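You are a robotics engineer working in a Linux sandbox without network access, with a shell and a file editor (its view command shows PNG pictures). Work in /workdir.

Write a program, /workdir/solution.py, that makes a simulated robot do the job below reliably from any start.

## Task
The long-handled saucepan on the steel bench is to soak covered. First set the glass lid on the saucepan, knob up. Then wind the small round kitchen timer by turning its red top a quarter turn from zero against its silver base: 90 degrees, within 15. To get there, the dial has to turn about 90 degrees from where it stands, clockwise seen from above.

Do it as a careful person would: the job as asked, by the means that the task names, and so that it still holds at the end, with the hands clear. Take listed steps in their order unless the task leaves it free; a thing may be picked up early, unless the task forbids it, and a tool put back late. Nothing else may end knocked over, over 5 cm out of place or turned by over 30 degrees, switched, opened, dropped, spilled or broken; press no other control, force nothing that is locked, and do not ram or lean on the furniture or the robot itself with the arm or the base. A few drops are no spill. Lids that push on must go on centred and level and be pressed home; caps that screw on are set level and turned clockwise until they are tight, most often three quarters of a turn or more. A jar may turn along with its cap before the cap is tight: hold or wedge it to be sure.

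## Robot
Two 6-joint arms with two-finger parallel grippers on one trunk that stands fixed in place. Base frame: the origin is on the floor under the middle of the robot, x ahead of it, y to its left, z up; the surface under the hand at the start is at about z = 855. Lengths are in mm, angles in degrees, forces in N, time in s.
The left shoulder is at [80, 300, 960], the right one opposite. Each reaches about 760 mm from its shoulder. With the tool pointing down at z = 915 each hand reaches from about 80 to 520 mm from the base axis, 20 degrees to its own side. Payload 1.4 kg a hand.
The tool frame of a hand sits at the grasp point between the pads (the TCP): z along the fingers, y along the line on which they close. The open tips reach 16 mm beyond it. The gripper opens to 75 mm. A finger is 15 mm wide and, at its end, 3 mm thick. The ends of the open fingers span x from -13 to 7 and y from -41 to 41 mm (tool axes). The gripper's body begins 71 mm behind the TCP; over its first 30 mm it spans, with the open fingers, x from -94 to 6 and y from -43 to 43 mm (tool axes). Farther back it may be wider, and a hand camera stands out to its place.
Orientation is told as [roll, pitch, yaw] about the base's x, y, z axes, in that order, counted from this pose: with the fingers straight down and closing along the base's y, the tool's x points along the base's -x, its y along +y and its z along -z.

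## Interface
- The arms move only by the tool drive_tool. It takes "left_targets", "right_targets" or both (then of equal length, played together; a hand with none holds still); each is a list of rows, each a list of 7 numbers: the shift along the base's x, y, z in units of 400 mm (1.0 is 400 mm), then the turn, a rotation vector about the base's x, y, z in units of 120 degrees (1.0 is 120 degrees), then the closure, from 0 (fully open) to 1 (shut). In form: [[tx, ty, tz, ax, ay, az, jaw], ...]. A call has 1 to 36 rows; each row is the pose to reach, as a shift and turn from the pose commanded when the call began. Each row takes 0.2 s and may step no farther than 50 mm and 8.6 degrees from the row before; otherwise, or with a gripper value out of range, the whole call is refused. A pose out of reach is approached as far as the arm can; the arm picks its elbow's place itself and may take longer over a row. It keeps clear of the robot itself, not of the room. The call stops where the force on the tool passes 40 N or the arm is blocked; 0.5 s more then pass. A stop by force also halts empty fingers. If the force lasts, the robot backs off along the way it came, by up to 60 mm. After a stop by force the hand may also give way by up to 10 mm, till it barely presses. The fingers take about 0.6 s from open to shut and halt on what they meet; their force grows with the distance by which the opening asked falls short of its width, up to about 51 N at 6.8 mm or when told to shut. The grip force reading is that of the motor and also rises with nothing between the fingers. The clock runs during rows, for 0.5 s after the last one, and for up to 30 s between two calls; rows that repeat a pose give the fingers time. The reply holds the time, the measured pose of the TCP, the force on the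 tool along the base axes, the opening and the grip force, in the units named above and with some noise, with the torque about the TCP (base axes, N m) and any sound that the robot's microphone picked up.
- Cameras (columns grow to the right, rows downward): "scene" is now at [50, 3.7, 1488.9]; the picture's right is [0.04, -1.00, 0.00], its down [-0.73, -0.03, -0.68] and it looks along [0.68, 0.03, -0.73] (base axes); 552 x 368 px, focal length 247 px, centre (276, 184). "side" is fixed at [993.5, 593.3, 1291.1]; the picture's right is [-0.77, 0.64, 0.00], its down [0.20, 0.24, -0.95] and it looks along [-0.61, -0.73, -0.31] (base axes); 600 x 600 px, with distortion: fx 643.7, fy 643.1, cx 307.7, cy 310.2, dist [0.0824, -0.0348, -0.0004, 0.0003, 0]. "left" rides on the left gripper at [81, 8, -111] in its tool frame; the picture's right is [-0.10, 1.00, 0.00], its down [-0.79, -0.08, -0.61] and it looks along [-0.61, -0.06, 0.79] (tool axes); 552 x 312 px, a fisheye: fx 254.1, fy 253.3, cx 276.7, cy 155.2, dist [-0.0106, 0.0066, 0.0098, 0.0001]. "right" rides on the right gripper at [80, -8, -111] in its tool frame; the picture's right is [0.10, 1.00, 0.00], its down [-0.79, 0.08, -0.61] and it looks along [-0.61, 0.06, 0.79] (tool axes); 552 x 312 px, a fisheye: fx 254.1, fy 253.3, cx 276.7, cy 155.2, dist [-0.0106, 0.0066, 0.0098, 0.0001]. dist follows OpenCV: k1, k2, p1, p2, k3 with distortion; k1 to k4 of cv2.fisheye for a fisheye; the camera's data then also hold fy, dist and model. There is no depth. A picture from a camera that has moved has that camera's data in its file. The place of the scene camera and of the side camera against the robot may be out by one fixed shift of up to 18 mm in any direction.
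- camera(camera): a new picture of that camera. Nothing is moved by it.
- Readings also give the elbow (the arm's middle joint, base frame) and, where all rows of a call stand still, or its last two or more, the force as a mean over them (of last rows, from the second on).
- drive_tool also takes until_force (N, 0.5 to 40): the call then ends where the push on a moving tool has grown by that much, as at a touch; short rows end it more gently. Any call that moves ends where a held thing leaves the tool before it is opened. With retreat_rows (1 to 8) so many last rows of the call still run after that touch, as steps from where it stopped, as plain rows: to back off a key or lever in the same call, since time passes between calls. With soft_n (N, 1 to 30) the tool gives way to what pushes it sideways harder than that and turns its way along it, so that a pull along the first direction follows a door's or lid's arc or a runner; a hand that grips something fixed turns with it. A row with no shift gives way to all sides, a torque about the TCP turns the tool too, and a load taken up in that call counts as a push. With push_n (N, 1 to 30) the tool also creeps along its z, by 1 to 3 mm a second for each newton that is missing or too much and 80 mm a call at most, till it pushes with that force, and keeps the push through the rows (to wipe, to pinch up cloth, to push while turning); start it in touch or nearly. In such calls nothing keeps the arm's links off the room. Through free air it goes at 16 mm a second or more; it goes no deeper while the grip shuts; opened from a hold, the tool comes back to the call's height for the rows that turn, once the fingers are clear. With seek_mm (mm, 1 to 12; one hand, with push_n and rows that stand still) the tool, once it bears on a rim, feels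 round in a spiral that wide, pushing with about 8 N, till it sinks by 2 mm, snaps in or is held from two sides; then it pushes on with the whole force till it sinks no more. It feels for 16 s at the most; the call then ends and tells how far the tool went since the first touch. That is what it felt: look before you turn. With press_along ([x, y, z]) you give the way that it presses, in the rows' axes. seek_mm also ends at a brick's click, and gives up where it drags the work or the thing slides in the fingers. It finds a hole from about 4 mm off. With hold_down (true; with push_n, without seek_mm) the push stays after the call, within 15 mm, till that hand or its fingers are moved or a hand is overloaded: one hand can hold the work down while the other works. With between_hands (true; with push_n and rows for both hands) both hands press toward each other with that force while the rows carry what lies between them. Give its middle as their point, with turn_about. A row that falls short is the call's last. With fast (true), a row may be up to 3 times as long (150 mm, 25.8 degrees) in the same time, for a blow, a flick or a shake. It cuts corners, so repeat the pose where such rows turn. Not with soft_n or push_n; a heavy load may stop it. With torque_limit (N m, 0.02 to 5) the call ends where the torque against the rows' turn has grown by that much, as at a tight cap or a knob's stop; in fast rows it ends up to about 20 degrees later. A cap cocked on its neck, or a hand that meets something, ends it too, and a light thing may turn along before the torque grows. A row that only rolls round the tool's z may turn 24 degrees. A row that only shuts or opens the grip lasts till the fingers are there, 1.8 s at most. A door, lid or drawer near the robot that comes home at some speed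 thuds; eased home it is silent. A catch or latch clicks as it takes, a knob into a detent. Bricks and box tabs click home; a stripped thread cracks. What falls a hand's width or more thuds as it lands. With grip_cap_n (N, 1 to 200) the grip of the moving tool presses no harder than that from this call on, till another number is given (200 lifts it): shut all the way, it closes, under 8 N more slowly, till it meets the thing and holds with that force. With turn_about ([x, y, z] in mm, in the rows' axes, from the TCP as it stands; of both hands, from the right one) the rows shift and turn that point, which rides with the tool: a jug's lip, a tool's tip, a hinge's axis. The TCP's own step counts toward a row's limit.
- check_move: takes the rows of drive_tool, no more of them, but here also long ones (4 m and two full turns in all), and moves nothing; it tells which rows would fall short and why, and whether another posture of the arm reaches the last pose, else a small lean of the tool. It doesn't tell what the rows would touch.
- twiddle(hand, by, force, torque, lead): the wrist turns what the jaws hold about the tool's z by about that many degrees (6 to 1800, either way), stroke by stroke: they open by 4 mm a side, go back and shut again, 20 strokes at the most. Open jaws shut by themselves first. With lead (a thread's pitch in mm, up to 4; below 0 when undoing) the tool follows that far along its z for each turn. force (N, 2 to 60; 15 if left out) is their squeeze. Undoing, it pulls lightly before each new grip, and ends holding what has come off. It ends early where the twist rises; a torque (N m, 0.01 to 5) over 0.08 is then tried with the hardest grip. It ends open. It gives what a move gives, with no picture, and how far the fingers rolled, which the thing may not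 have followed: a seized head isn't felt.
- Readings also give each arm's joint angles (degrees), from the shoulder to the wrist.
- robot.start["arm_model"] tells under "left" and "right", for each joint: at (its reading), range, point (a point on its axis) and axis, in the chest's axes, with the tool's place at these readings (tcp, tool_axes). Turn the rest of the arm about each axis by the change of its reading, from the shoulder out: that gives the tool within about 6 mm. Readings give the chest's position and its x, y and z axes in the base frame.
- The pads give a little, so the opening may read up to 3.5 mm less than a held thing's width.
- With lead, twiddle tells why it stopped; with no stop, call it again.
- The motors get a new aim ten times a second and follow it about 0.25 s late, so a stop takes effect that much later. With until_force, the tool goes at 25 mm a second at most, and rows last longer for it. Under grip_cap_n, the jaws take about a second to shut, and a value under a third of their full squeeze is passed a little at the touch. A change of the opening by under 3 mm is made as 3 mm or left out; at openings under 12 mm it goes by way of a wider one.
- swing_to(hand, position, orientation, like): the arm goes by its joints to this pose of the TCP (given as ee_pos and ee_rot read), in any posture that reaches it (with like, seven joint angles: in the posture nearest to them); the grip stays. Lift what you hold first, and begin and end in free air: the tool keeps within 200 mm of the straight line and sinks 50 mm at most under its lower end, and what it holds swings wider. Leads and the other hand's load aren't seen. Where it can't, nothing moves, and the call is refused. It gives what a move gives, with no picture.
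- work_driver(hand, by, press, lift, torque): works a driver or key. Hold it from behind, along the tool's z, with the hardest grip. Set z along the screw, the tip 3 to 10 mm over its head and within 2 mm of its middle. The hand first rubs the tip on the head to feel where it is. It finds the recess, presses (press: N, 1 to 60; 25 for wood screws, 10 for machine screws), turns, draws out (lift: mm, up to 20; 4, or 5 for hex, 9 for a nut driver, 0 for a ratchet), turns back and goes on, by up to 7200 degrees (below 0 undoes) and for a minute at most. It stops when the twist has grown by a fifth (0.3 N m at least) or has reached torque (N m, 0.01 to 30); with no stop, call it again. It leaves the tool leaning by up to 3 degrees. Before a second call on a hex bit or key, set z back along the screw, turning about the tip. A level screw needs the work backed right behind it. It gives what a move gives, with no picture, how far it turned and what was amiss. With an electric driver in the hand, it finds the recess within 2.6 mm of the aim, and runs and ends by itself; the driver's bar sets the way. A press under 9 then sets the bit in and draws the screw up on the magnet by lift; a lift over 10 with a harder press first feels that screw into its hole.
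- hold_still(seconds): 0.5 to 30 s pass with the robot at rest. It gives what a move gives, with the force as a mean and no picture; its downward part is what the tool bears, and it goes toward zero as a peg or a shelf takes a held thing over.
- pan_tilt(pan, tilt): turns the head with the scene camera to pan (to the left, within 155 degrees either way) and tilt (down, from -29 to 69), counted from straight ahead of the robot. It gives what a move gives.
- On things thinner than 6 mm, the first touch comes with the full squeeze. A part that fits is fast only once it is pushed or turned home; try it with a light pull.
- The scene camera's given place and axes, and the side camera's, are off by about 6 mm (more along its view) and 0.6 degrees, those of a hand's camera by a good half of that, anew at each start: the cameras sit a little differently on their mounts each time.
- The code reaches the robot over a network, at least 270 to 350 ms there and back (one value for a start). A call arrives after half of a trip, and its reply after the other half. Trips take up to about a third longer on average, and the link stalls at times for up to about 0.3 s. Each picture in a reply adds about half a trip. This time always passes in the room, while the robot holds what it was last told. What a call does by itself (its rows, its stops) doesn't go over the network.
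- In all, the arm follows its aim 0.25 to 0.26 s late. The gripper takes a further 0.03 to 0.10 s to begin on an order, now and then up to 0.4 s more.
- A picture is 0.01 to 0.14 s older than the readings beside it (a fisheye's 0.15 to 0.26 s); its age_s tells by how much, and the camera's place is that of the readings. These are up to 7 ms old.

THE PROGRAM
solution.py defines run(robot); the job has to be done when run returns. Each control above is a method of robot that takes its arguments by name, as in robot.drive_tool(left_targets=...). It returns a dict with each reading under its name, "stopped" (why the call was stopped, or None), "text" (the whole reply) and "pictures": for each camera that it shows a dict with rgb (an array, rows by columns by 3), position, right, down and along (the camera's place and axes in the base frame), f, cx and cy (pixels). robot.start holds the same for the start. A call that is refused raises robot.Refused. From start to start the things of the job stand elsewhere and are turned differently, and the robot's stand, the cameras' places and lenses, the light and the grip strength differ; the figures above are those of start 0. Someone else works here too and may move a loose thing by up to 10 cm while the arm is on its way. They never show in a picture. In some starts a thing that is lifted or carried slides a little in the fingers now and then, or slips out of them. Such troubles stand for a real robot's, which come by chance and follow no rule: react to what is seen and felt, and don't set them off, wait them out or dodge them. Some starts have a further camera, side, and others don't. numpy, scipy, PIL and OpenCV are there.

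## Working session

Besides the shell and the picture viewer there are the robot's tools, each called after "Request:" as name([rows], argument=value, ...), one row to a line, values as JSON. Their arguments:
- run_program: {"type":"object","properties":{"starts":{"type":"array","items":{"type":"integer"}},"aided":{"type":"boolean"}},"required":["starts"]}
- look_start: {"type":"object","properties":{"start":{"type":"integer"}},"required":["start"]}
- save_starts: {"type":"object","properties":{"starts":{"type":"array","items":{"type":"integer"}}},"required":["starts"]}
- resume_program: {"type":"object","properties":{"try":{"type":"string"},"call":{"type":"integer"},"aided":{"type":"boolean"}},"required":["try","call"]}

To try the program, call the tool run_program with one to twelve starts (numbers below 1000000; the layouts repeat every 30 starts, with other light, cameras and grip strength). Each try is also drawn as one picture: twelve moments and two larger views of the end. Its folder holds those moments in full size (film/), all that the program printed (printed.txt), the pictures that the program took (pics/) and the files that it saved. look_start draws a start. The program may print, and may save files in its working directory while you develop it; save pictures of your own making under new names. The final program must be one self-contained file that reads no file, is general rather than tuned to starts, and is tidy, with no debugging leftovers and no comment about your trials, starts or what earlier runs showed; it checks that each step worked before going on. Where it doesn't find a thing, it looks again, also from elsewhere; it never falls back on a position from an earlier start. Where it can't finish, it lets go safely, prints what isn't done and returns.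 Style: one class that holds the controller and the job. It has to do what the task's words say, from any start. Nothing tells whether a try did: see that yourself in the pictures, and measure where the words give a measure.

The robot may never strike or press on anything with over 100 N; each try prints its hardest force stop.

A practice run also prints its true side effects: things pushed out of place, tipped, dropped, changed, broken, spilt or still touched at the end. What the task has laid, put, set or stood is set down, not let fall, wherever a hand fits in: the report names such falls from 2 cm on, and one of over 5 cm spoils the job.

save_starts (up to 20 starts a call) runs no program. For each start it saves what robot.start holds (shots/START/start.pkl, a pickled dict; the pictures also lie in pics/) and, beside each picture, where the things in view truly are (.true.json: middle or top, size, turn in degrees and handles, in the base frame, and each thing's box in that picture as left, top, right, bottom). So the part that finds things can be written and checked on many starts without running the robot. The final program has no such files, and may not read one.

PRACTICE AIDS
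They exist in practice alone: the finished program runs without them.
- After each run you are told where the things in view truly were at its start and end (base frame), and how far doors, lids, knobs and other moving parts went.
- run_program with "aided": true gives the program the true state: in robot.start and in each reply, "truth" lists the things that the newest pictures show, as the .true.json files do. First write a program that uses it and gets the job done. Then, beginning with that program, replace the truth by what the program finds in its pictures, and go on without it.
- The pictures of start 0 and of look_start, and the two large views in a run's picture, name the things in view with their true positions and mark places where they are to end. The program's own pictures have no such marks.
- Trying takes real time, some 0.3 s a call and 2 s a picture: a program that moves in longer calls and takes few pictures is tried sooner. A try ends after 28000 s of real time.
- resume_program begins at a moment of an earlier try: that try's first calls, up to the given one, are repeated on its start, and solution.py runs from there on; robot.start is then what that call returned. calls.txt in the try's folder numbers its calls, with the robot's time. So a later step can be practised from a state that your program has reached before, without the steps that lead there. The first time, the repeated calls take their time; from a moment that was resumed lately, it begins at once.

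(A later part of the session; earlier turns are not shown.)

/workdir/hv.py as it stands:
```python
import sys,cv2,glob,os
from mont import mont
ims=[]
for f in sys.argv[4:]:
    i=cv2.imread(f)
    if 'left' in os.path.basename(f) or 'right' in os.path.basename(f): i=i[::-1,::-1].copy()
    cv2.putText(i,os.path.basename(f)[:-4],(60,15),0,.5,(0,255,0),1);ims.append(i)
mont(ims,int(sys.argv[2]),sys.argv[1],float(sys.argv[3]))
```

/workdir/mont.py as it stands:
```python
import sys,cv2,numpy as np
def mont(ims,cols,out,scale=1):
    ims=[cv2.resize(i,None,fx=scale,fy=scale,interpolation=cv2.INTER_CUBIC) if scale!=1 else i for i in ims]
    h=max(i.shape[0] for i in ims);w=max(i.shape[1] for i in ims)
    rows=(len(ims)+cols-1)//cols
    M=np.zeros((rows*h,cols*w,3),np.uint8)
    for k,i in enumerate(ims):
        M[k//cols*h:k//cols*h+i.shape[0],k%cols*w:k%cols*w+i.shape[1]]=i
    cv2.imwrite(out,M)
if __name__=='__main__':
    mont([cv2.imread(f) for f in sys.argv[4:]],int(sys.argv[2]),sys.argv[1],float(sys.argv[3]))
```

Request:
run_program(starts=[16], aided=true)

```text
start 16: the program ran to its end; ended at 68 s after 56 calls; force stops 0; side effects: none; picture: runs/012_start16/film.png
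truly, at the start (base frame, mm): saucepan lid middle [520.0, -170.0, 884.0], turned -90.0 degrees; saucepan middle [580.0, -33.0, 904.0], turned -90.0 degrees; dial middle [427.0, 165.0, 903.0], turned to 0.0 degrees (shut 0.0, open 355.0); kitchen timer middle [427.0, 165.0, 872.0], turned 134.0 degrees; cutlery drawer middle [514.0, -425.0, 680.0], slid to 0.0 (shut 0.0, open 400.0); utensil drawer middle [519.0, 45.0, 704.0], slid to 0.0 (shut 0.0, open 400.0); carrot end middle [735.0, 275.0, 863.0], turned -10.0 degrees; sponge middle [620.0, 580.0, 871.0]; scouring pad middle [750.0, -190.0, 860.0], turned -90.0 degrees; steam pan middle [710.0, -510.0, 905.0], turned -90.0 degrees; carrot end middle [775.0, 260.0, 863.0], turned -90.0 degrees; carrot end middle [800.0, 220.0, 863.0], turned -50.0 degrees
truly, at the end (base frame, mm): saucepan lid middle [520.0, -170.0, 884.0], turned -90.0 degrees; saucepan middle [580.0, -33.0, 904.0], turned -90.0 degrees; dial middle [430.0, 166.0, 903.0], turned to 89.7 degrees (shut 0.0, open 355.0); kitchen timer middle [430.0, 166.0, 872.0], turned -136.0 degrees; utensil drawer middle [519.0, 45.0, 704.0], slid to 0.0 (shut 0.0, open 400.0); carrot end middle [735.0, 275.0, 863.0], turned -10.0 degrees; carrot end middle [775.0, 260.0, 863.0], turned -90.0 degrees; scouring pad middle [750.0, -190.0, 860.0], turned -90.0 degrees; carrot end middle [800.0, 220.0, 863.0], turned -50.0 degrees; steel scourer middle [790.0, -50.0, 872.0], turned -90.0 degrees
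truly, parts that move: dial turns from 0 (shut) to 355 (open) degrees: 0 at the start, 0 to 90.4 on the way, 89.7 at the end; cutlery drawer slides from 0 (shut) to 400 (open) mm: 0 at the start, 0 to 0 on the way, 0 at the end; utensil drawer slides from 0 (shut) to 400 (open) mm: 0 at the start, 0 to 0 on the way, 0 at the end; towel drawer slides from 0 (shut) to 400 (open) mm: 0 at the start, 0 to 0 on the way, 0 at the end
........
.........
.........
.........
.........
.........
.........
.........
.........
.........
.........
.........
.........
.........
.........
.........
.........
.........
.........
.........
.........
.........
.........
.........
.........
.........
.........
.........
.........
.........
.........
.........
.........
.........
.........
.........
.........
.........
.........
.........
.........
.........
.........
.........
.........
.........
.........
.........
.........
.........
.........
.........
.........
.........
.........
.........
.........
.........
.........
.........
.........
.........
.........
.........
.........
.........
.........
.........
.........
.........
.........
.........
.........
.........
.........
.........
.........
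.........
.........
.........
.........
.........
.........
.........
.........
.........
.........
.........
.........
.........
.........
.........
.........
.........
.........
.........
.........
.........
.........
.........
.........
.........
.........
.........
.........
.........
.........
.........
.........
.........
.........
.........
.........
.........
.........
.........
.........
.........
.........
.........
.........
.........
.........
.........
.........
.........
.........
.........
.........
.........
.........
.........
.........
.........
.........
.........
.........
.........
.........
.........
.........
.........
.........
.........
.........
.........
.........
.........
.........
.........
.........
.........
.........
.........
.........
.........
.........
.........
.........
.........
.........
.........
.........
.........
.........
.........
.........
.........
.........
.........
.........
.........
.........
.........
.........
.........
.........
.........
.........
.........
.........
.........
.........
.........
.........
.........
.........
.........
.........
.........
.........
.........
.........
.........
.........
.........
.........
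.........
.........
.........
.........
.........
.........
.........
.........
.........
.........
.........
.........
.........
.........
.........
.........
.........
.........
.........
.........
.........
.........
.........
.........
.........
.........
.........
.........
.........
.........
.........
.........
.........
.........
.........
.........
.........
.........
.........
.........
.........
.........
.........
.........
.........
.........
.........
.........
.........
.........
.........
.........
.........
```

```bash
cd /workdir; d=$(ls -d runs/* | tail -1); grep -E "^   |stopped|Error" $d/printed.txt | cut -c1-140 | head -100; python3 hv.py v/a.png 4 0.87 $(ls $d/pics/*left.png $d/pics/*right.png| sort | sed -n 3,30p)
```

```text
   TIMER grip [428. 166. 872.] [  0.   0. 100.] 0 dial -0.0 L [17.   1.3 35.2] R [-33.  469.9  93.2] 60.6 75.0 12.5
   TIMER lift [401. 176. 927.] [  6.  -3. 100.] 2 dial 0.0 L [18.   0.7 35.2] R [ -5.3 479.5  38.5] 60.6 75.0 14.6
   TIMER station [384.  44. 997.] [13. 99.  3.] 89 dial 0.0 L [14.9  3.1 31.9] R [ 12.5 347.  -30.1] 60.6 75.0 19.4
   TIMER near [383.  44. 997.] [16. 99.  0.] 89 dial 0.0 L [15.6  2.6 31.6] R [-1.  -0.2 59.6] 60.6 75.0 28.5
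   TIMER in [383.  44. 997.] [16. 99.  0.] 89 dial 0.0 L [15.5  2.3 31.7] R [-2.  -2.   7.8] 60.6 75.0 32.8
   TIMER grip2 [381.  44. 996.] [16. 99.  0.] 89 dial 0.0 L [15.9  2.5 31.7] R [-1.6  4.2  6.9] 60.6 61.2 35.6
   TIMER turn [381.  44. 997.] [13. 99.  0.] 90 dial 29.3 L [15.3  2.5 32. ] R [-2.2 -1.2  6.8] 60.6 61.2 38.6
   TIMER turn [382.  45. 997.] [16. 99.  0.] 90 dial 60.2 L [15.   2.9 31.5] R [-4.7 -5.   7.4] 60.6 61.1 41.5
   TIMER turn [383.  45. 998.] [16. 99.  0.] 90 dial 90.3 L [15.1  2.3 31.6] R [-10.1  -7.8   6.9] 60.6 61.1 44.5
   TIMER open [383.  45. 997.] [16. 99.  0.] 90 dial 90.4 L [15.2  2.5 31.6] R [-3.5 -3.1  6. ] 60.6 75.0 47.4
   TIMER away [384.  45. 996.] [13. 99.  3.] 89 dial 90.4 L [14.4  3.  31.5] R [ -1.8   4.1 114.8] 60.6 75.0 49.2
   TIMER over [430. 166. 895.] [  0.   0. 100.] 0 dial 90.3 L [16.7  1.8 36.8] R [ 44.  -87.  243.6] 60.7 75.0 54.9
   TIMER down [430. 166. 890.] [  0.   0. 100.] 1 dial 90.3 L [16.7  1.5 36.5] R [ 47.3 -90.6 243.8] 60.7 75.0 56.7
   TIMER down [430. 166. 883.] [  0.   0. 100.] 1 dial 90.3 L [16.8  1.9 36.8] R [ 52.  -95.8 244. ] 60.7 75.0 58.1
   TIMER down [431. 166. 878.] [ -3.   0. 100.] 1 dial 90.3 L [15.9  1.8 36.6] R [  54.6 -100.1  244.3] 60.7 75.0 59.5
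   TIMER down [431. 166. 873.] [ -3.   0. 100.] 1 dial 90.3 L [15.8  1.9 36. ] R [  58.  -103.9  244.4] 60.7 75.0 60.9
   TIMER down [431. 166. 872.] [  0.   0. 100.] 0 dial 90.3 L [16.7  2.  36.2] R [  58.6 -104.6  244.5] 60.7 75.0 62.3
   TIMER down [431. 166. 872.] [  0.   0. 100.] 0 dial 90.2 L [16.8  2.2 35.7] R [  58.6 -104.6  244.5] 60.7 75.0 63.7
   TIMER let go [430. 166. 872.] [  0.   0. 100.] 0 dial 89.9 L [17.6  1.8 36.4] R [  59.3 -104.   244.4] 74.8 75.0 65.8
   TIMER end [430. 166. 872.] [  0.   0. 100.] 0 dial 89.7 L [ 4.6  1.8 98.3] R [  59.3 -104.   244.4] 74.8 75.0 67.4
```

View /workdir/v/a.png

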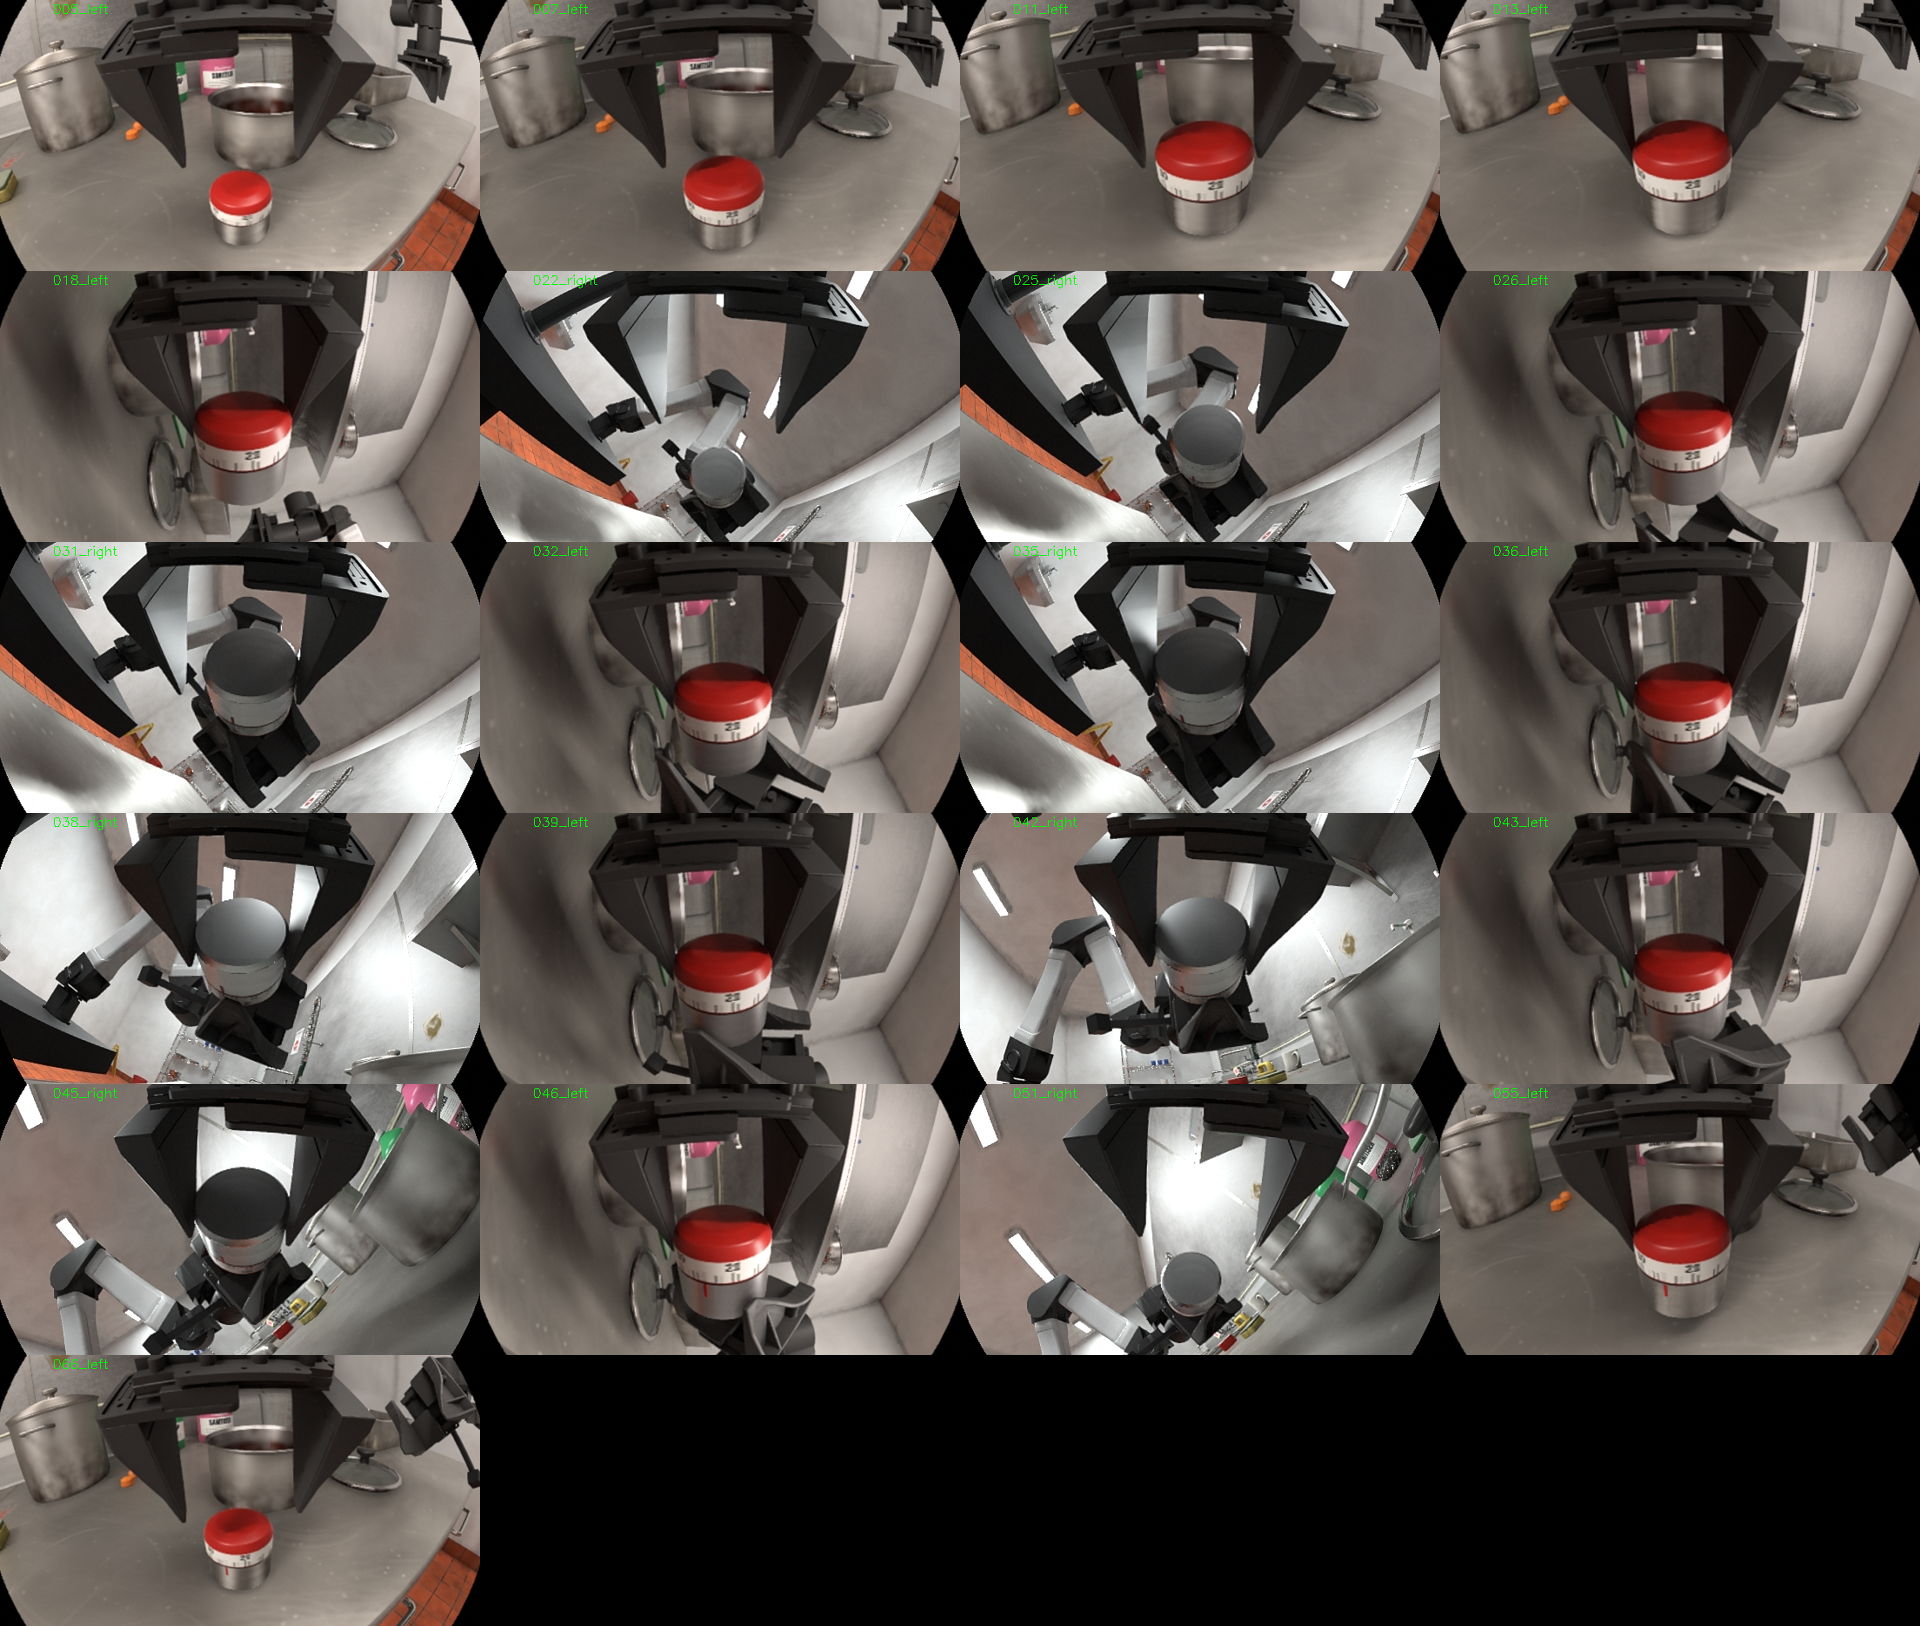

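```bash
cd /workdir; cat > job.py <<'E'
"""Cover the saucepan with its glass lid, then wind the kitchen timer a quarter turn."""
import numpy as np
from scipy.spatial.transform import Rotation

UP = np.array([0., 0., 1.])
OTHER = {'left': 'right', 'right': 'left'}
SIDE = {'left': 1, 'right': -1}
PAN_RIM = 93
KNOB = 41
SEAT = 5


def unit(v):
    return v / np.linalg.norm(v)


def turn(axis, degrees):
    return Rotation.from_rotvec(np.radians(degrees) * np.asarray(axis, float)).as_matrix()


def rotvec(matrix):
    return Rotation.from_matrix(matrix).as_rotvec(degrees=True)


def between(a, b):
    axis = np.cross(a, b)
    return turn(axis / (np.linalg.norm(axis) + 1e-9), np.degrees(np.arctan2(np.linalg.norm(axis), a @ b)))


def angle(a, b):
    return np.degrees(np.arccos(np.clip(a @ b, -1, 1)))


def level(v):
    return np.array([v[0], v[1], 0.])


def tool(heading, lean, roll=0):
    yaw = np.degrees(np.arctan2(heading[1], heading[0]))
    return turn(UP, yaw) @ turn([0, 1, 0], -lean) @ np.diag([-1., 1., -1.]) @ turn(UP, roll)


class Setback(Exception):
    pass


class Job:
    def __init__(self, robot):
        self.robot = robot
        self.state = dict(robot.start)
        self.jaw = {'left': 0., 'right': 0.}
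        self.bench = 855.

    def call(self, name, **args):
        reply = getattr(self.robot, name)(**args)
        self.state.update(reply)
        return reply

    def note(self, *a):
        pass

    def position(self, hand):
        return np.array(self.state[hand + '_ee_pos'], float)

    def axes(self, hand):
        return Rotation.from_euler('xyz', self.state[hand + '_ee_rot'], degrees=True).as_matrix() @ np.diag([-1., 1., -1.])

    def lean(self, hand):
        return angle(self.axes(hand)[:, 2], -UP)

    def width(self, hand):
        return self.state[hand + '_width']

    def pivot(self, hand):
        return np.array([60., 300. * SIDE[hand], 960.])

    def heading(self, hand, point):
        return unit(level(point - self.pivot(hand)))

    def distance(self, hand, point):
        return np.linalg.norm(level(point - self.pivot(hand)))

    def reach(self, lean, z):
        s, c = np.sin(np.radians(lean)), np.cos(np.radians(lean))
        return 20 + np.sqrt(max(510 ** 2 - (z + 240 * c + 43 * s - 960) ** 2, 0)) + 240 * s - 43 * c

    def lean_for(self, hand, point, least, most, spare=10):
        need = self.distance(hand, point) + spare
        return next((a for a in np.arange(least, most) if self.reach(a, point[2]) >= need), most)

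    def move(self, hand, shift=(0, 0, 0), spin=(0, 0, 0), pace=30, **options):
        shift, spin = np.array(shift, float), np.array(spin, float)
        n = int(np.clip(np.ceil(max(np.linalg.norm(shift) / pace, np.linalg.norm(spin) / 7)), 1, 35))
        rows = [[*(shift * k / 400), *(spin * k / 120), self.jaw[hand]] for k in np.minimum(np.arange(1, n + 2) / n, 1)]
        held = self.jaw[hand] == 1 and self.width(hand) > 25
        reply = self.call('drive_tool', **{hand + '_targets': rows}, **options)
        if held and self.width(hand) < 25:
            raise Setback('the %s hand lost its hold' % hand)
        return reply

    def go(self, hand, position, axes=None, within=None, **options):
        for _ in range(1 if within is None else 4):
            spin = np.zeros(3) if axes is None else rotvec(axes @ self.axes(hand).T)
            self.move(hand, position - self.position(hand), spin, **options)
            if within is None or np.linalg.norm(position - self.position(hand)) < within:
                break

    def grip(self, hand, force):
        self.jaw[hand] = 1.
        self.move(hand, grip_cap_n=force)
        return self.width(hand)

    def release(self, hand):
        self.jaw[hand] = 0.
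        self.move(hand)

    def park(self, hand):
        here = self.position(hand)
        if here[2] < self.bench + 130:
            back = level(self.axes(hand)[:, 2]) * 50
            self.go(hand, level(here) - back + UP * (self.bench + 150))
        spot = np.array([350., 380. * SIDE[hand], self.bench + 190])
        self.go(hand, spot, tool(self.heading(hand, spot), 25))

    def pick_lid(self, hand, lid, lean):
        knob = lid[0] + KNOB * lid[1]
        out = self.heading(hand, knob)
        view = knob - 95 * out + 55 * UP
        self.go(hand, view, tool(out, self.lean_for(hand, view, 42, 70)))
        lid = self.see_lid(hand, lid, 'far')
        knob = lid[0] + KNOB * lid[1]
        out = self.heading(hand, knob)
        axes = tool(out, lean)
        self.go(hand, knob - 45 * out + 18 * UP, axes, within=6)
        lid = self.see_lid(hand, lid, 'mid')
        self.go(hand, lid[0] + KNOB * lid[1], axes, within=4, pace=15)
        lid = self.see_lid(hand, lid, 'near')
        self.go(hand, lid[0] + KNOB * lid[1], axes, within=2.5, pace=15)
        if not 35 < self.grip(hand, 200) < 45:
            raise Setback('the knob is not between the fingers')
        self.see_lid(hand, lid, 'held')
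        return self.axes(hand).T @ lid[1]

    def raise_load(self, hand, rise):
        start, axes = self.position(hand), self.axes(hand)
        self.move(hand, 35 * UP + 6 * self.heading(hand, start), -3 * axes[:, 1], pace=15)
        for _ in range(5):
            if self.position(hand)[2] - start[2] > rise:
                break
            self.move(hand, 12 * UP + level(start - self.position(hand)) / 2, rotvec(axes @ self.axes(hand).T) / 2)

    def watch_pan(self, hand, pan):
        out = self.heading(hand, pan)
        view = pan - 160 * out + 130 * UP
        self.go(hand, view, tool(out, self.lean_for(hand, view, 40, 60)), within=10)
        return self.see_pan(hand, (pan, UP))

    def lay_lid(self, hand, held, pan, seen):
        eye = OTHER[hand]
        out = self.heading(hand, pan)
        flat = between(self.axes(hand) @ held, UP) @ self.axes(hand)
        flat = turn(UP, np.degrees(np.arctan2(np.cross(flat[:, 2], out)[2], flat[:, 2] @ out))) @ flat
        flat_lean = angle(flat[:, 2], -UP)
        hover = pan + (SEAT + KNOB + 45) * UP
        lean = self.lean_for(hand, pan + (SEAT + KNOB + 30) * UP, flat_lean - 4, flat_lean + 8, spare=0)
        pitch = lean - flat_lean
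        short = max(5, self.distance(hand, pan) - self.reach(lean, pan[2] + SEAT + KNOB + 30))
        across = np.cross(UP, out)
        axes = turn(across, -pitch) @ flat
        self.note('lay', hand, 'flat', flat_lean, 'pitch', pitch, 'short', short)
        self.go(hand, hover - (short + 10) * out, axes)
        for look in range(5):
            seen = self.see_pan(eye, seen, 'hover')
            lid = self.see_held_lid(eye, hand, held)
            upright = between(seen[1], UP)
            offset, normal = upright @ (lid[0] - seen[0]), upright @ lid[1]
            miss = level(-short * out - offset)
            fix = between(normal, turn(across, -pitch) @ UP)
            swing = fix @ (KNOB * normal) - KNOB * normal
            spot = self.position(hand) + miss + swing
            axes = fix @ self.axes(hand)
            seat = spot[2] - offset[2] + SEAT
            self.note('hover', offset, normal, miss, rotvec(fix))
            if look and np.linalg.norm(miss) < 3 and np.linalg.norm(rotvec(fix)) < 2.5:
                break
            self.go(hand, level(spot) + UP * (seat + 36 - 2 * look), axes)
        lag = 0
        for _ in range(22):
            before = self.position(hand)
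            if before[2] > seat + 14 + 1.5 * max(pitch, 0):
                self.move(hand, 0.7 * level(spot - before) - 6 * UP, 0.5 * rotvec(axes @ self.axes(hand).T), pace=4)
                continue
            push = out * 2.5 * (lag > 3 and pitch < 0)
            self.move(hand, push - 6 * UP, pace=4)
            lag += 6 + self.position(hand)[2] - before[2]
            self.note('down', lag, self.position(hand) - spot, self.position(hand)[2] - seat, self.lean(hand) - flat_lean)
            if lag > 38:
                break
        self.release(hand)
        self.move(hand, 45 * UP - 90 * out)
        lid = self.see_resting_lid(eye, seen)
        return lid, angle(lid[1], seen[1]) < 1.6

    def cover_pan(self):
        found = self.survey()
        pan, lid = found['pan'], (found['lid'], UP)
        hand = 'right'
        seen = self.watch_pan('left', pan)
        held = self.pick_lid(hand, lid, 61)
        self.raise_load(hand, 10)
        here = self.position(hand)
        self.move(hand, [min(pan[0] - 125 - here[0], 0), 0, 5])
        self.go(hand, level(self.position(hand)) + UP * (pan[2] + 100))
        for attempt in range(5):
            seen = self.see_pan(OTHER[hand], seen, 'before')
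            lid, seated = self.lay_lid(hand, held, pan, seen)
            self.note('LAID', attempt, seated)
            if seated:
                break
            if self.distance(hand, pan) > 690 and self.distance(OTHER[hand], pan) < self.distance(hand, pan):
                seen = self.watch_pan(hand, pan)
                hand = OTHER[hand]
            lean = self.lean_for(hand, pan + (SEAT + KNOB + 40) * UP, 54, 76) + 4
            lean -= np.degrees(np.arcsin(lid[1] @ self.heading(hand, pan)))
            held = self.pick_lid(hand, lid, max(lean, self.lean_for(hand, lid[0] + KNOB * UP, 45, 76)))
            self.raise_load(hand, 35)
        self.park('right')
        self.park('left')

    def pick_timer(self, timer):
        out = self.heading('left', timer)
        lean = self.lean_for('left', timer + 15 * UP, 25, 50)
        axes = tool(out, lean)
        self.go('left', timer + 70 * UP - 55 * out, axes)
        timer = self.see_timer(timer, 'far')
        self.go('left', timer + 32 * UP - 12 * out, axes, within=4)
        timer = self.see_timer(timer, 'mid')
        self.go('left', timer + 9 * UP, axes, within=3, pace=10)
        timer = self.see_timer(timer, 'near')
        self.go('left', timer, axes, within=2, pace=10)
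        if not 57 < self.grip('left', 40) < 65:
            raise Setback('the dial is not between the fingers')
        self.see_timer(timer, 'held')

    def wind_timer(self):
        found = self.survey()
        pan = found['pan']
        self.pick_timer(found['timer'])
        home, axes = self.position('left'), self.axes('left')
        out = self.heading('left', home)
        self.move('left', 70 * UP - 25 * out)
        station = np.array([pan[0] - 195, 80, self.bench + 145])
        top = turn(UP, -8) @ [0, 1, 0]
        upright = tool([1, 0], self.lean('left')) @ axes.T
        self.go('left', station + 15 * UP, turn(UP, -8) @ turn([1, 0, 0], -90) @ tool([1, 0], 0) @ tool(out, 0).T @ axes)
        self.go('left', station)
        self.see_timer(home, 'station')
        top = self.axes('left') @ axes.T @ UP
        foot = self.position('left') - 56 * top
        facing = between(level(top) / np.linalg.norm(level(top)), top) @ tool(top, 90, -46)
        self.go('right', foot - 110 * top, facing)
        for gap, within in ((45, 4), (22, 2.5), (-9, 2.5)):
            foot, top = self.see_foot(foot, top, gap)
            facing = between(self.axes('right')[:, 2], top) @ self.axes('right')
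            self.go('right', foot - gap * top, facing, within=within, pace=15)
        self.see_foot(foot, top, 'in')
        if not 57 < self.grip('right', 40) < 65:
            raise Setback('the base is not between the fingers')
        self.see_timer(home, 'before')
        first = self.axes('left').T @ self.axes('right')
        wound = 0
        for _ in range(4):
            self.move('right', spin=(93 - wound) * self.axes('right')[:, 2])
            wound = rotvec(first.T @ self.axes('left').T @ self.axes('right'))[2]
            self.note('wound', wound)
            if abs(wound - 93) < 2.5:
                break
        self.see_timer(home, 'after')
        self.release('right')
        self.move('right', -110 * top)
        self.go('left', home + 60 * UP - 20 * out, axes)
        self.go('left', home + 18 * UP, axes)
        self.see_timer(home, 'over')
        lag = 0
        for _ in range(12):
            before = self.position('left')
            self.move('left', level(home - before) / 2 * (lag < 3) - 5 * UP, pace=3)
            lag += 5 + self.position('left')[2] - before[2]
            if lag > 8 and before[2] < home[2] + 8:
                break
        self.release('left')
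        self.move('left', 70 * UP - 50 * out)
        self.see_timer(home, 'end')

    def run(self):
        self.park('left')
        self.park('right')
        self.call('pan_tilt', pan=0, tilt=45)
        for step in (self.cover_pan, self.wind_timer):
            for attempt in range(3):
                try:
                    step()
                    break
                except Setback as trouble:
                    print(trouble)
                    self.note('SETBACK', trouble)
                    for hand in OTHER:
                        self.release(hand)
                    for hand in OTHER:
                        self.park(hand)
E
cat > aid.py <<'E'


import pickle
np.set_printoptions(precision=1, suppress=True, linewidth=200)
class Aided(Job):
    def __init__(s, robot):
        s.truth = {}; s.shots = []; s.f = open('debug.txt', 'w'); s.n = 0; s.prev = {}
        s.take(robot.start); super().__init__(robot)
    def take(s, o):
        for t in o.get('truth') or []: s.truth[t['name']] = t
    def note(s, *a):
        print('   #', *[np.round(x, 1) if isinstance(x, float) else (x.round(2) if isinstance(x, np.ndarray) else x) for x in a], file=s.f, flush=True)
    def call(s, name, **k):
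        o = super().call(name, **k); s.take(o); s.n += 1
        if name == 'drive_tool':
            h = 'left' if 'left_targets' in k else 'right'; r = np.array(k[h + '_targets'][-1])
            T = s.truth; l, t, p = T['saucepan lid'], T['kitchen timer'], T['saucepan']
            print(s.n, s.state['t'], h, r[:3] * 400, r[3:6] * 120, r[6], '->', s.position(h), s.state[h + '_ee_rot'], s.width(h), 'F', s.state[h + '_wrist_force'],
                  '| lid', l['centre'], l['tilt'], 'pan', s.tpan()[0][:2], 'tim', t['centre'], t['tilt'], T['dial']['now'], o['stopped'] or '', file=s.f, flush=True)
        return o
    def shot(s, cam, tag):
        o = s.call('camera', camera=cam)
        s.shots.append(dict(tag=tag, cam=cam, n=s.n, pic=o['pictures'][cam], truth=dict(s.truth), state={k: v for k, v in s.state.items() if k not in ('pictures', 'truth')}))
    def tpan(s):
        p = s.truth['saucepan']; a = np.radians(p['yaw'])
        return np.r_[np.array(p['centre'][:2]) - 83 * np.array([np.cos(a), np.sin(a)]), 948], UP
    def tlid(s):
        l = s.truth['saucepan lid']; k = np.array(l['handles'][0]); d = level(k - l['centre'])
        n = UP if not d.any() else turn(unit(np.cross(UP, d)), l['tilt']) @ UP
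        return k - KNOB * n, n
    def ttimer(s):
        c = np.array(s.truth['kitchen timer']['centre']); d = np.array(s.truth['dial']['centre']); a = unit(d - c)
        return c, a
    def survey(s):
        s.shot('scene', 'survey'); c, a = s.ttimer()
        return dict(pan=s.tpan()[0], lid=s.tlid()[0], timer=c + 39 * UP)
    def see_lid(s, hand, lid, tag): s.shot(hand, 'lid_' + tag); return s.tlid()
    def see_pan(s, hand, pan, tag='first'): s.shot(hand, 'pan_' + tag); return s.tpan()
    def see_held_lid(s, eye, hand, held):
        c, n = s.tlid(); m = s.axes(hand) @ held
        return c + KNOB * (n - m), m
    def see_resting_lid(s, eye, seen): s.shot(eye, 'rest'); s.shot('scene', 'rest_scene'); return s.tlid()
    def see_timer(s, timer, tag): s.shot('left', 'timer_' + tag); c, a = s.ttimer(); return c + 39 * UP
    def see_foot(s, foot, top, tag): s.shot('right', 'foot_%s' % tag); c, a = s.ttimer(); return c - 17 * top, top

def run(robot):
    j = Aided(robot)
    try: j.run()
    finally: pickle.dump(j.shots, open('shots.pkl', 'wb'))
E
cat job.py aid.py > solution.py; python3 -c "import solution"
```

```text
(no output)
```

Request:
run_program(starts=[0,1,2,3,4,5], aided=true)

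```text
start 0: the program ran to its end; ended at 131 s after 86 calls; force stops 0; side effects: none; picture: runs/013_start0/film.png
truly, at the start (base frame, mm): saucepan lid middle [570.0, -220.0, 884.0], turned -90.0 degrees; saucepan middle [630.0, -83.0, 904.0], turned -90.0 degrees; dial middle [561.0, 158.0, 903.0], turned to 0.0 degrees (shut 0.0, open 355.0); kitchen timer middle [561.0, 158.0, 872.0], turned -51.0 degrees; cutlery drawer middle [564.0, -475.0, 680.0], slid to 0.0 (shut 0.0, open 400.0); sponge middle [670.0, 530.0, 871.0]; utensil drawer middle [569.0, -5.0, 704.0], slid to 0.0 (shut 0.0, open 400.0); carrot end middle [785.0, 225.0, 863.0], turned -10.0 degrees; scouring pad middle [800.0, -240.0, 860.0], turned -90.0 degrees; carrot end middle [825.0, 210.0, 863.0], turned -90.0 degrees; steam pan middle [760.0, -560.0, 905.0], turned -90.0 degrees
truly, at the end (base frame, mm): saucepan lid middle [639.0, 6.0, 970.0], turned -72.0 degrees; saucepan middle [637.0, -78.0, 904.0], turned -90.0 degrees; dial middle [564.0, 159.0, 903.0], turned to 90.4 degrees (shut 0.0, open 355.0); kitchen timer middle [564.0, 159.0, 872.0], turned 40.0 degrees; utensil drawer middle [569.0, -5.0, 704.0], slid to 0.0 (shut 0.0, open 400.0); carrot end middle [850.0, 170.0, 863.0], turned -50.0 degrees; sponge middle [670.0, 530.0, 871.0]; scouring pad middle [800.0, -240.0, 860.0], turned -90.0 degrees; steel scourer middle [840.0, -100.0, 872.0], turned -90.0 degrees
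truly, parts that move: dial turns from 0 (shut) to 355 (open) degrees: 0 at the start, 0 to 91.1 on the way, 90.4 at the end; cutlery drawer slides from 0 (shut) to 400 (open) mm: 0 at the start, 0 to 0 on the way, 0 at the end; utensil drawer slides from 0 (shut) to 400 (open) mm: 0 at the start, 0 to 0 on the way, 0 at the end; towel drawer slides from 0 (shut) to 400 (open) mm: 0 at the start, 0 to 0 on the way, 0 at the end; sanitiser pump slides from 0 (shut) to 20 (open) mm: -0 at the start, -0 to -0 on the way, -0 at the end; dish soap pump slides from 0 (shut) to 20 (open) mm: -0 at the start, -0 to -0 on the way, -0 at the end

start 1: the program ran to its end; ended at 133 s after 89 calls; force stops 0; side effects: none; picture: runs/013_start1/film.png
truly, at the start (base frame, mm): saucepan lid middle [520.0, -170.0, 884.0], turned -90.0 degrees; saucepan middle [580.0, -33.0, 904.0], turned -90.0 degrees; dial middle [359.0, 213.0, 903.0], turned to 0.0 degrees (shut 0.0, open 355.0); kitchen timer middle [359.0, 213.0, 872.0], turned 37.0 degrees; cutlery drawer middle [514.0, -425.0, 680.0], slid to 0.0 (shut 0.0, open 400.0); utensil drawer middle [519.0, 45.0, 704.0], slid to 0.0 (shut 0.0, open 400.0); carrot end middle [735.0, 275.0, 863.0], turned -10.0 degrees; sponge middle [620.0, 580.0, 871.0]; scouring pad middle [750.0, -190.0, 860.0], turned -90.0 degrees; steam pan middle [710.0, -510.0, 905.0], turned -90.0 degrees; carrot end middle [800.0, 220.0, 863.0], turned -50.0 degrees
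truly, at the end (base frame, mm): saucepan lid middle [592.0, 60.0, 970.0], turned -71.0 degrees; saucepan middle [589.0, -24.0, 904.0], turned -91.0 degrees; dial middle [362.0, 210.0, 903.0], turned to 90.8 degrees (shut 0.0, open 355.0); kitchen timer middle [362.0, 210.0, 872.0], turned 128.0 degrees; utensil drawer middle [519.0, 45.0, 704.0], slid to 0.0 (shut 0.0, open 400.0); scouring pad middle [750.0, -190.0, 860.0], turned -90.0 degrees; steel scourer middle [790.0, -50.0, 872.0], turned -90.0 degrees; carrot end middle [735.0, 275.0, 863.0], turned -10.0 degrees
truly, parts that move: dial turns from 0 (shut) to 355 (open) degrees: 0 at the start, 0 to 91.4 on the way, 90.8 at the end; cutlery drawer slides from 0 (shut) to 400 (open) mm: 0 at the start, 0 to 0 on the way, 0 at the end; utensil drawer slides from 0 (shut) to 400 (open) mm: 0 at the start, 0 to 0 on the way, 0 at the end; sanitiser pump slides from 0 (shut) to 20 (open) mm: -0 at the start, -0 to -0 on the way, -0 at the end; dish soap pump slides from 0 (shut) to 20 (open) mm: -0 at the start, -0 to -0 on the way, -0 at the end

start 2: the program ran to its end; ended at 124 s after 84 calls; force stops 0; side effects: none; picture: runs/013_start2/film.png
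truly, at the start (base frame, mm): saucepan lid middle [570.0, -220.0, 884.0], turned -90.0 degrees; saucepan middle [630.0, -83.0, 904.0], turned -90.0 degrees; dial middle [480.0, 186.0, 903.0], turned to 0.0 degrees (shut 0.0, open 355.0); kitchen timer middle [480.0, 186.0, 872.0], turned 113.0 degrees; cutlery drawer middle [564.0, -475.0, 680.0], slid to 0.0 (shut 0.0, open 400.0); sponge middle [670.0, 530.0, 871.0]; utensil drawer middle [569.0, -5.0, 704.0], slid to 0.0 (shut 0.0, open 400.0); carrot end middle [785.0, 225.0, 863.0], turned -10.0 degrees; scouring pad middle [800.0, -240.0, 860.0], turned -90.0 degrees; carrot end middle [825.0, 210.0, 863.0], turned -90.0 degrees; steam pan middle [760.0, -560.0, 905.0], turned -90.0 degrees
truly, at the end (base frame, mm): saucepan lid middle [634.0, 2.0, 970.0], turned -72.0 degrees; saucepan middle [632.0, -80.0, 904.0], turned -91.0 degrees; dial middle [485.0, 187.0, 903.0], turned to 91.4 degrees (shut 0.0, open 355.0); kitchen timer middle [485.0, 187.0, 872.0], turned -155.0 degrees; utensil drawer middle [569.0, -5.0, 704.0], slid to 0.0 (shut 0.0, open 400.0); carrot end middle [785.0, 225.0, 863.0], turned -10.0 degrees; carrot end middle [825.0, 210.0, 863.0], turned -90.0 degrees; sponge middle [670.0, 530.0, 871.0]; steel scourer middle [840.0, -100.0, 872.0], turned -90.0 degrees; scouring pad middle [800.0, -240.0, 860.0], turned -90.0 degrees; carrot end middle [850.0, 170.0, 863.0], turned -50.0 degrees
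truly, parts that move: dial turns from 0 (shut) to 355 (open) degrees: 0 at the start, 0 to 92 on the way, 91.4 at the end; cutlery drawer slides from 0 (shut) to 400 (open) mm: 0 at the start, 0 to 0 on the way, 0 at the end; utensil drawer slides from 0 (shut) to 400 (open) mm: 0 at the start, 0 to 0 on the way, 0 at the end; towel drawer slides from 0 (shut) to 400 (open) mm: 0 at the start, 0 to 0 on the way, 0 at the end; sanitiser pump slides from 0 (shut) to 20 (open) mm: -0 at the start, -0 to -0 on the way, -0 at the end; dish soap pump slides from 0 (shut) to 20 (open) mm: -0 at the start, -0 to -0 on the way, -0 at the end

start 3: the program ran to its end; ended at 170 s after 114 calls; force stops 0; side effects: none; picture: runs/013_start3/film.png
truly, at the start (base frame, mm): saucepan lid middle [520.0, -170.0, 884.0], turned -90.0 degrees; saucepan middle [580.0, -33.0, 904.0], turned -90.0 degrees; dial middle [456.0, 228.0, 903.0], turned to 0.0 degrees (shut 0.0, open 355.0); kitchen timer middle [456.0, 228.0, 872.0], turned 163.0 degrees; cutlery drawer middle [514.0, -425.0, 680.0], slid to 0.0 (shut 0.0, open 400.0); scouring pad middle [750.0, -190.0, 860.0], turned -90.0 degrees; steam pan middle [710.0, -510.0, 905.0], turned -90.0 degrees; utensil drawer middle [519.0, 45.0, 704.0], slid to 0.0 (shut 0.0, open 400.0); sponge middle [620.0, 580.0, 871.0]; carrot end middle [735.0, 275.0, 863.0], turned -10.0 degrees
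truly, at the end (base frame, mm): saucepan lid middle [590.0, 57.0, 970.0], turned -68.0 degrees; saucepan middle [587.0, -25.0, 904.0], turned -91.0 degrees; dial middle [467.0, 229.0, 903.0], turned to 82.5 degrees (shut 0.0, open 355.0); kitchen timer middle [467.0, 229.0, 872.0], turned -116.0 degrees; utensil drawer middle [519.0, 45.0, 704.0], slid to 0.0 (shut 0.0, open 400.0); carrot end middle [735.0, 275.0, 863.0], turned -10.0 degrees; carrot end middle [775.0, 260.0, 863.0], turned -90.0 degrees; scouring pad middle [750.0, -190.0, 860.0], turned -90.0 degrees; carrot end middle [800.0, 220.0, 863.0], turned -50.0 degrees; steel scourer middle [790.0, -50.0, 872.0], turned -90.0 degrees; sponge middle [620.0, 580.0, 871.0]
truly, parts that move: dial turns from 0 (shut) to 355 (open) degrees: 0 at the start, 0 to 89.7 on the way, 82.5 at the end; cutlery drawer slides from 0 (shut) to 400 (open) mm: 0 at the start, 0 to 0 on the way, 0 at the end; utensil drawer slides from 0 (shut) to 400 (open) mm: 0 at the start, 0 to 0 on the way, 0 at the end; towel drawer slides from 0 (shut) to 400 (open) mm: 0 at the start, 0 to 0 on the way, 0 at the end; sanitiser pump slides from 0 (shut) to 20 (open) mm: -0 at the start, -0 to -0 on the way, -0 at the end; dish soap pump slides from 0 (shut) to 20 (open) mm: -0 at the start, -0 to -0 on the way, -0 at the end
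the right hand lost its hold

start 4: the program ran to its end; ended at 123 s after 87 calls; force stops 0; side effects: none; picture: runs/013_start4/film.png
truly, at the start (base frame, mm): saucepan lid middle [570.0, -170.0, 884.0], turned -90.0 degrees; saucepan middle [630.0, -33.0, 904.0], turned -90.0 degrees; dial middle [429.0, 177.0, 903.0], turned to 0.0 degrees (shut 0.0, open 355.0); kitchen timer middle [429.0, 177.0, 872.0], turned 37.0 degrees; cutlery drawer middle [564.0, -425.0, 680.0], slid to 0.0 (shut 0.0, open 400.0); utensil drawer middle [569.0, 45.0, 704.0], slid to 0.0 (shut 0.0, open 400.0); sponge middle [670.0, 580.0, 871.0]; carrot end middle [785.0, 275.0, 863.0], turned -10.0 degrees; steam pan middle [760.0, -510.0, 905.0], turned -90.0 degrees; scouring pad middle [800.0, -190.0, 860.0], turned -90.0 degrees; carrot end middle [825.0, 260.0, 863.0], turned -90.0 degrees
truly, at the end (base frame, mm): saucepan lid middle [630.0, 52.0, 971.0], turned -73.0 degrees; saucepan middle [630.0, -33.0, 904.0], turned -90.0 degrees; dial middle [432.0, 178.0, 903.0], turned to 90.4 degrees (shut 0.0, open 355.0); kitchen timer middle [432.0, 178.0, 872.0], turned 129.0 degrees; utensil drawer middle [569.0, 45.0, 704.0], slid to 0.0 (shut 0.0, open 400.0); scouring pad middle [800.0, -190.0, 860.0], turned -90.0 degrees; carrot end middle [785.0, 275.0, 863.0], turned -10.0 degrees; steel scourer middle [840.0, -50.0, 872.0], turned -90.0 degrees
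truly, parts that move: dial turns from 0 (shut) to 355 (open) degrees: 0 at the start, 0 to 91.1 on the way, 90.4 at the end; cutlery drawer slides from 0 (shut) to 400 (open) mm: 0 at the start, 0 to 0 on the way, 0 at the end; utensil drawer slides from 0 (shut) to 400 (open) mm: 0 at the start, 0 to 0 on the way, 0 at the end; towel drawer slides from 0 (shut) to 400 (open) mm: 0 at the start, 0 to 0 on the way, 0 at the end; sanitiser pump slides from 0 (shut) to 20 (open) mm: -0 at the start, -0 to -0 on the way, -0 at the end; dish soap pump slides from 0 (shut) to 20 (open) mm: -0 at the start, -0 to -0 on the way, -0 at the end

start 5: the program ran to its end; ended at 156 s after 108 calls; force stops 0; side effects: none; picture: runs/013_start5/film.png
truly, at the start (base frame, mm): saucepan lid middle [570.0, -170.0, 884.0], turned -90.0 degrees; saucepan middle [630.0, -33.0, 904.0], turned -90.0 degrees; dial middle [381.0, 161.0, 903.0], turned to 0.0 degrees (shut 0.0, open 355.0); kitchen timer middle [381.0, 161.0, 872.0], turned -138.0 degrees; cutlery drawer middle [564.0, -425.0, 680.0], slid to 0.0 (shut 0.0, open 400.0); utensil drawer middle [569.0, 45.0, 704.0], slid to 0.0 (shut 0.0, open 400.0); carrot end middle [785.0, 275.0, 863.0], turned -10.0 degrees; sponge middle [670.0, 580.0, 871.0]; scouring pad middle [800.0, -190.0, 860.0], turned -90.0 degrees; steam pan middle [760.0, -510.0, 905.0], turned -90.0 degrees; carrot end middle [825.0, 260.0, 863.0], turned -90.0 degrees
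truly, at the end (base frame, mm): saucepan lid middle [631.0, 51.0, 971.0], turned -73.0 degrees; saucepan middle [631.0, -33.0, 904.0], turned -90.0 degrees; dial middle [381.0, 159.0, 903.0], turned to 94.6 degrees (shut 0.0, open 355.0); kitchen timer middle [381.0, 159.0, 872.0], turned -43.0 degrees; utensil drawer middle [569.0, 45.0, 704.0], slid to 0.0 (shut 0.0, open 400.0); scouring pad middle [800.0, -190.0, 860.0], turned -90.0 degrees; steel scourer middle [840.0, -50.0, 872.0], turned -90.0 degrees
truly, parts that move: dial turns from 0 (shut) to 355 (open) degrees: 0 at the start, 0 to 95.3 on the way, 94.6 at the end; cutlery drawer slides from 0 (shut) to 400 (open) mm: 0 at the start, 0 to 0 on the way, 0 at the end; utensil drawer slides from 0 (shut) to 400 (open) mm: 0 at the start, 0 to 0 on the way, 0 at the end; towel drawer slides from 0 (shut) to 400 (open) mm: 0 at the start, 0 to 0 on the way, 0 at the end; sanitiser pump slides from 0 (shut) to 20 (open) mm: -0 at the start, -0 to -0 on the way, -0 at the end; dish soap pump slides from 0 (shut) to 20 (open) mm: -0 at the start, -0 to -0 on the way, -0 at the end
the right hand lost its hold
```

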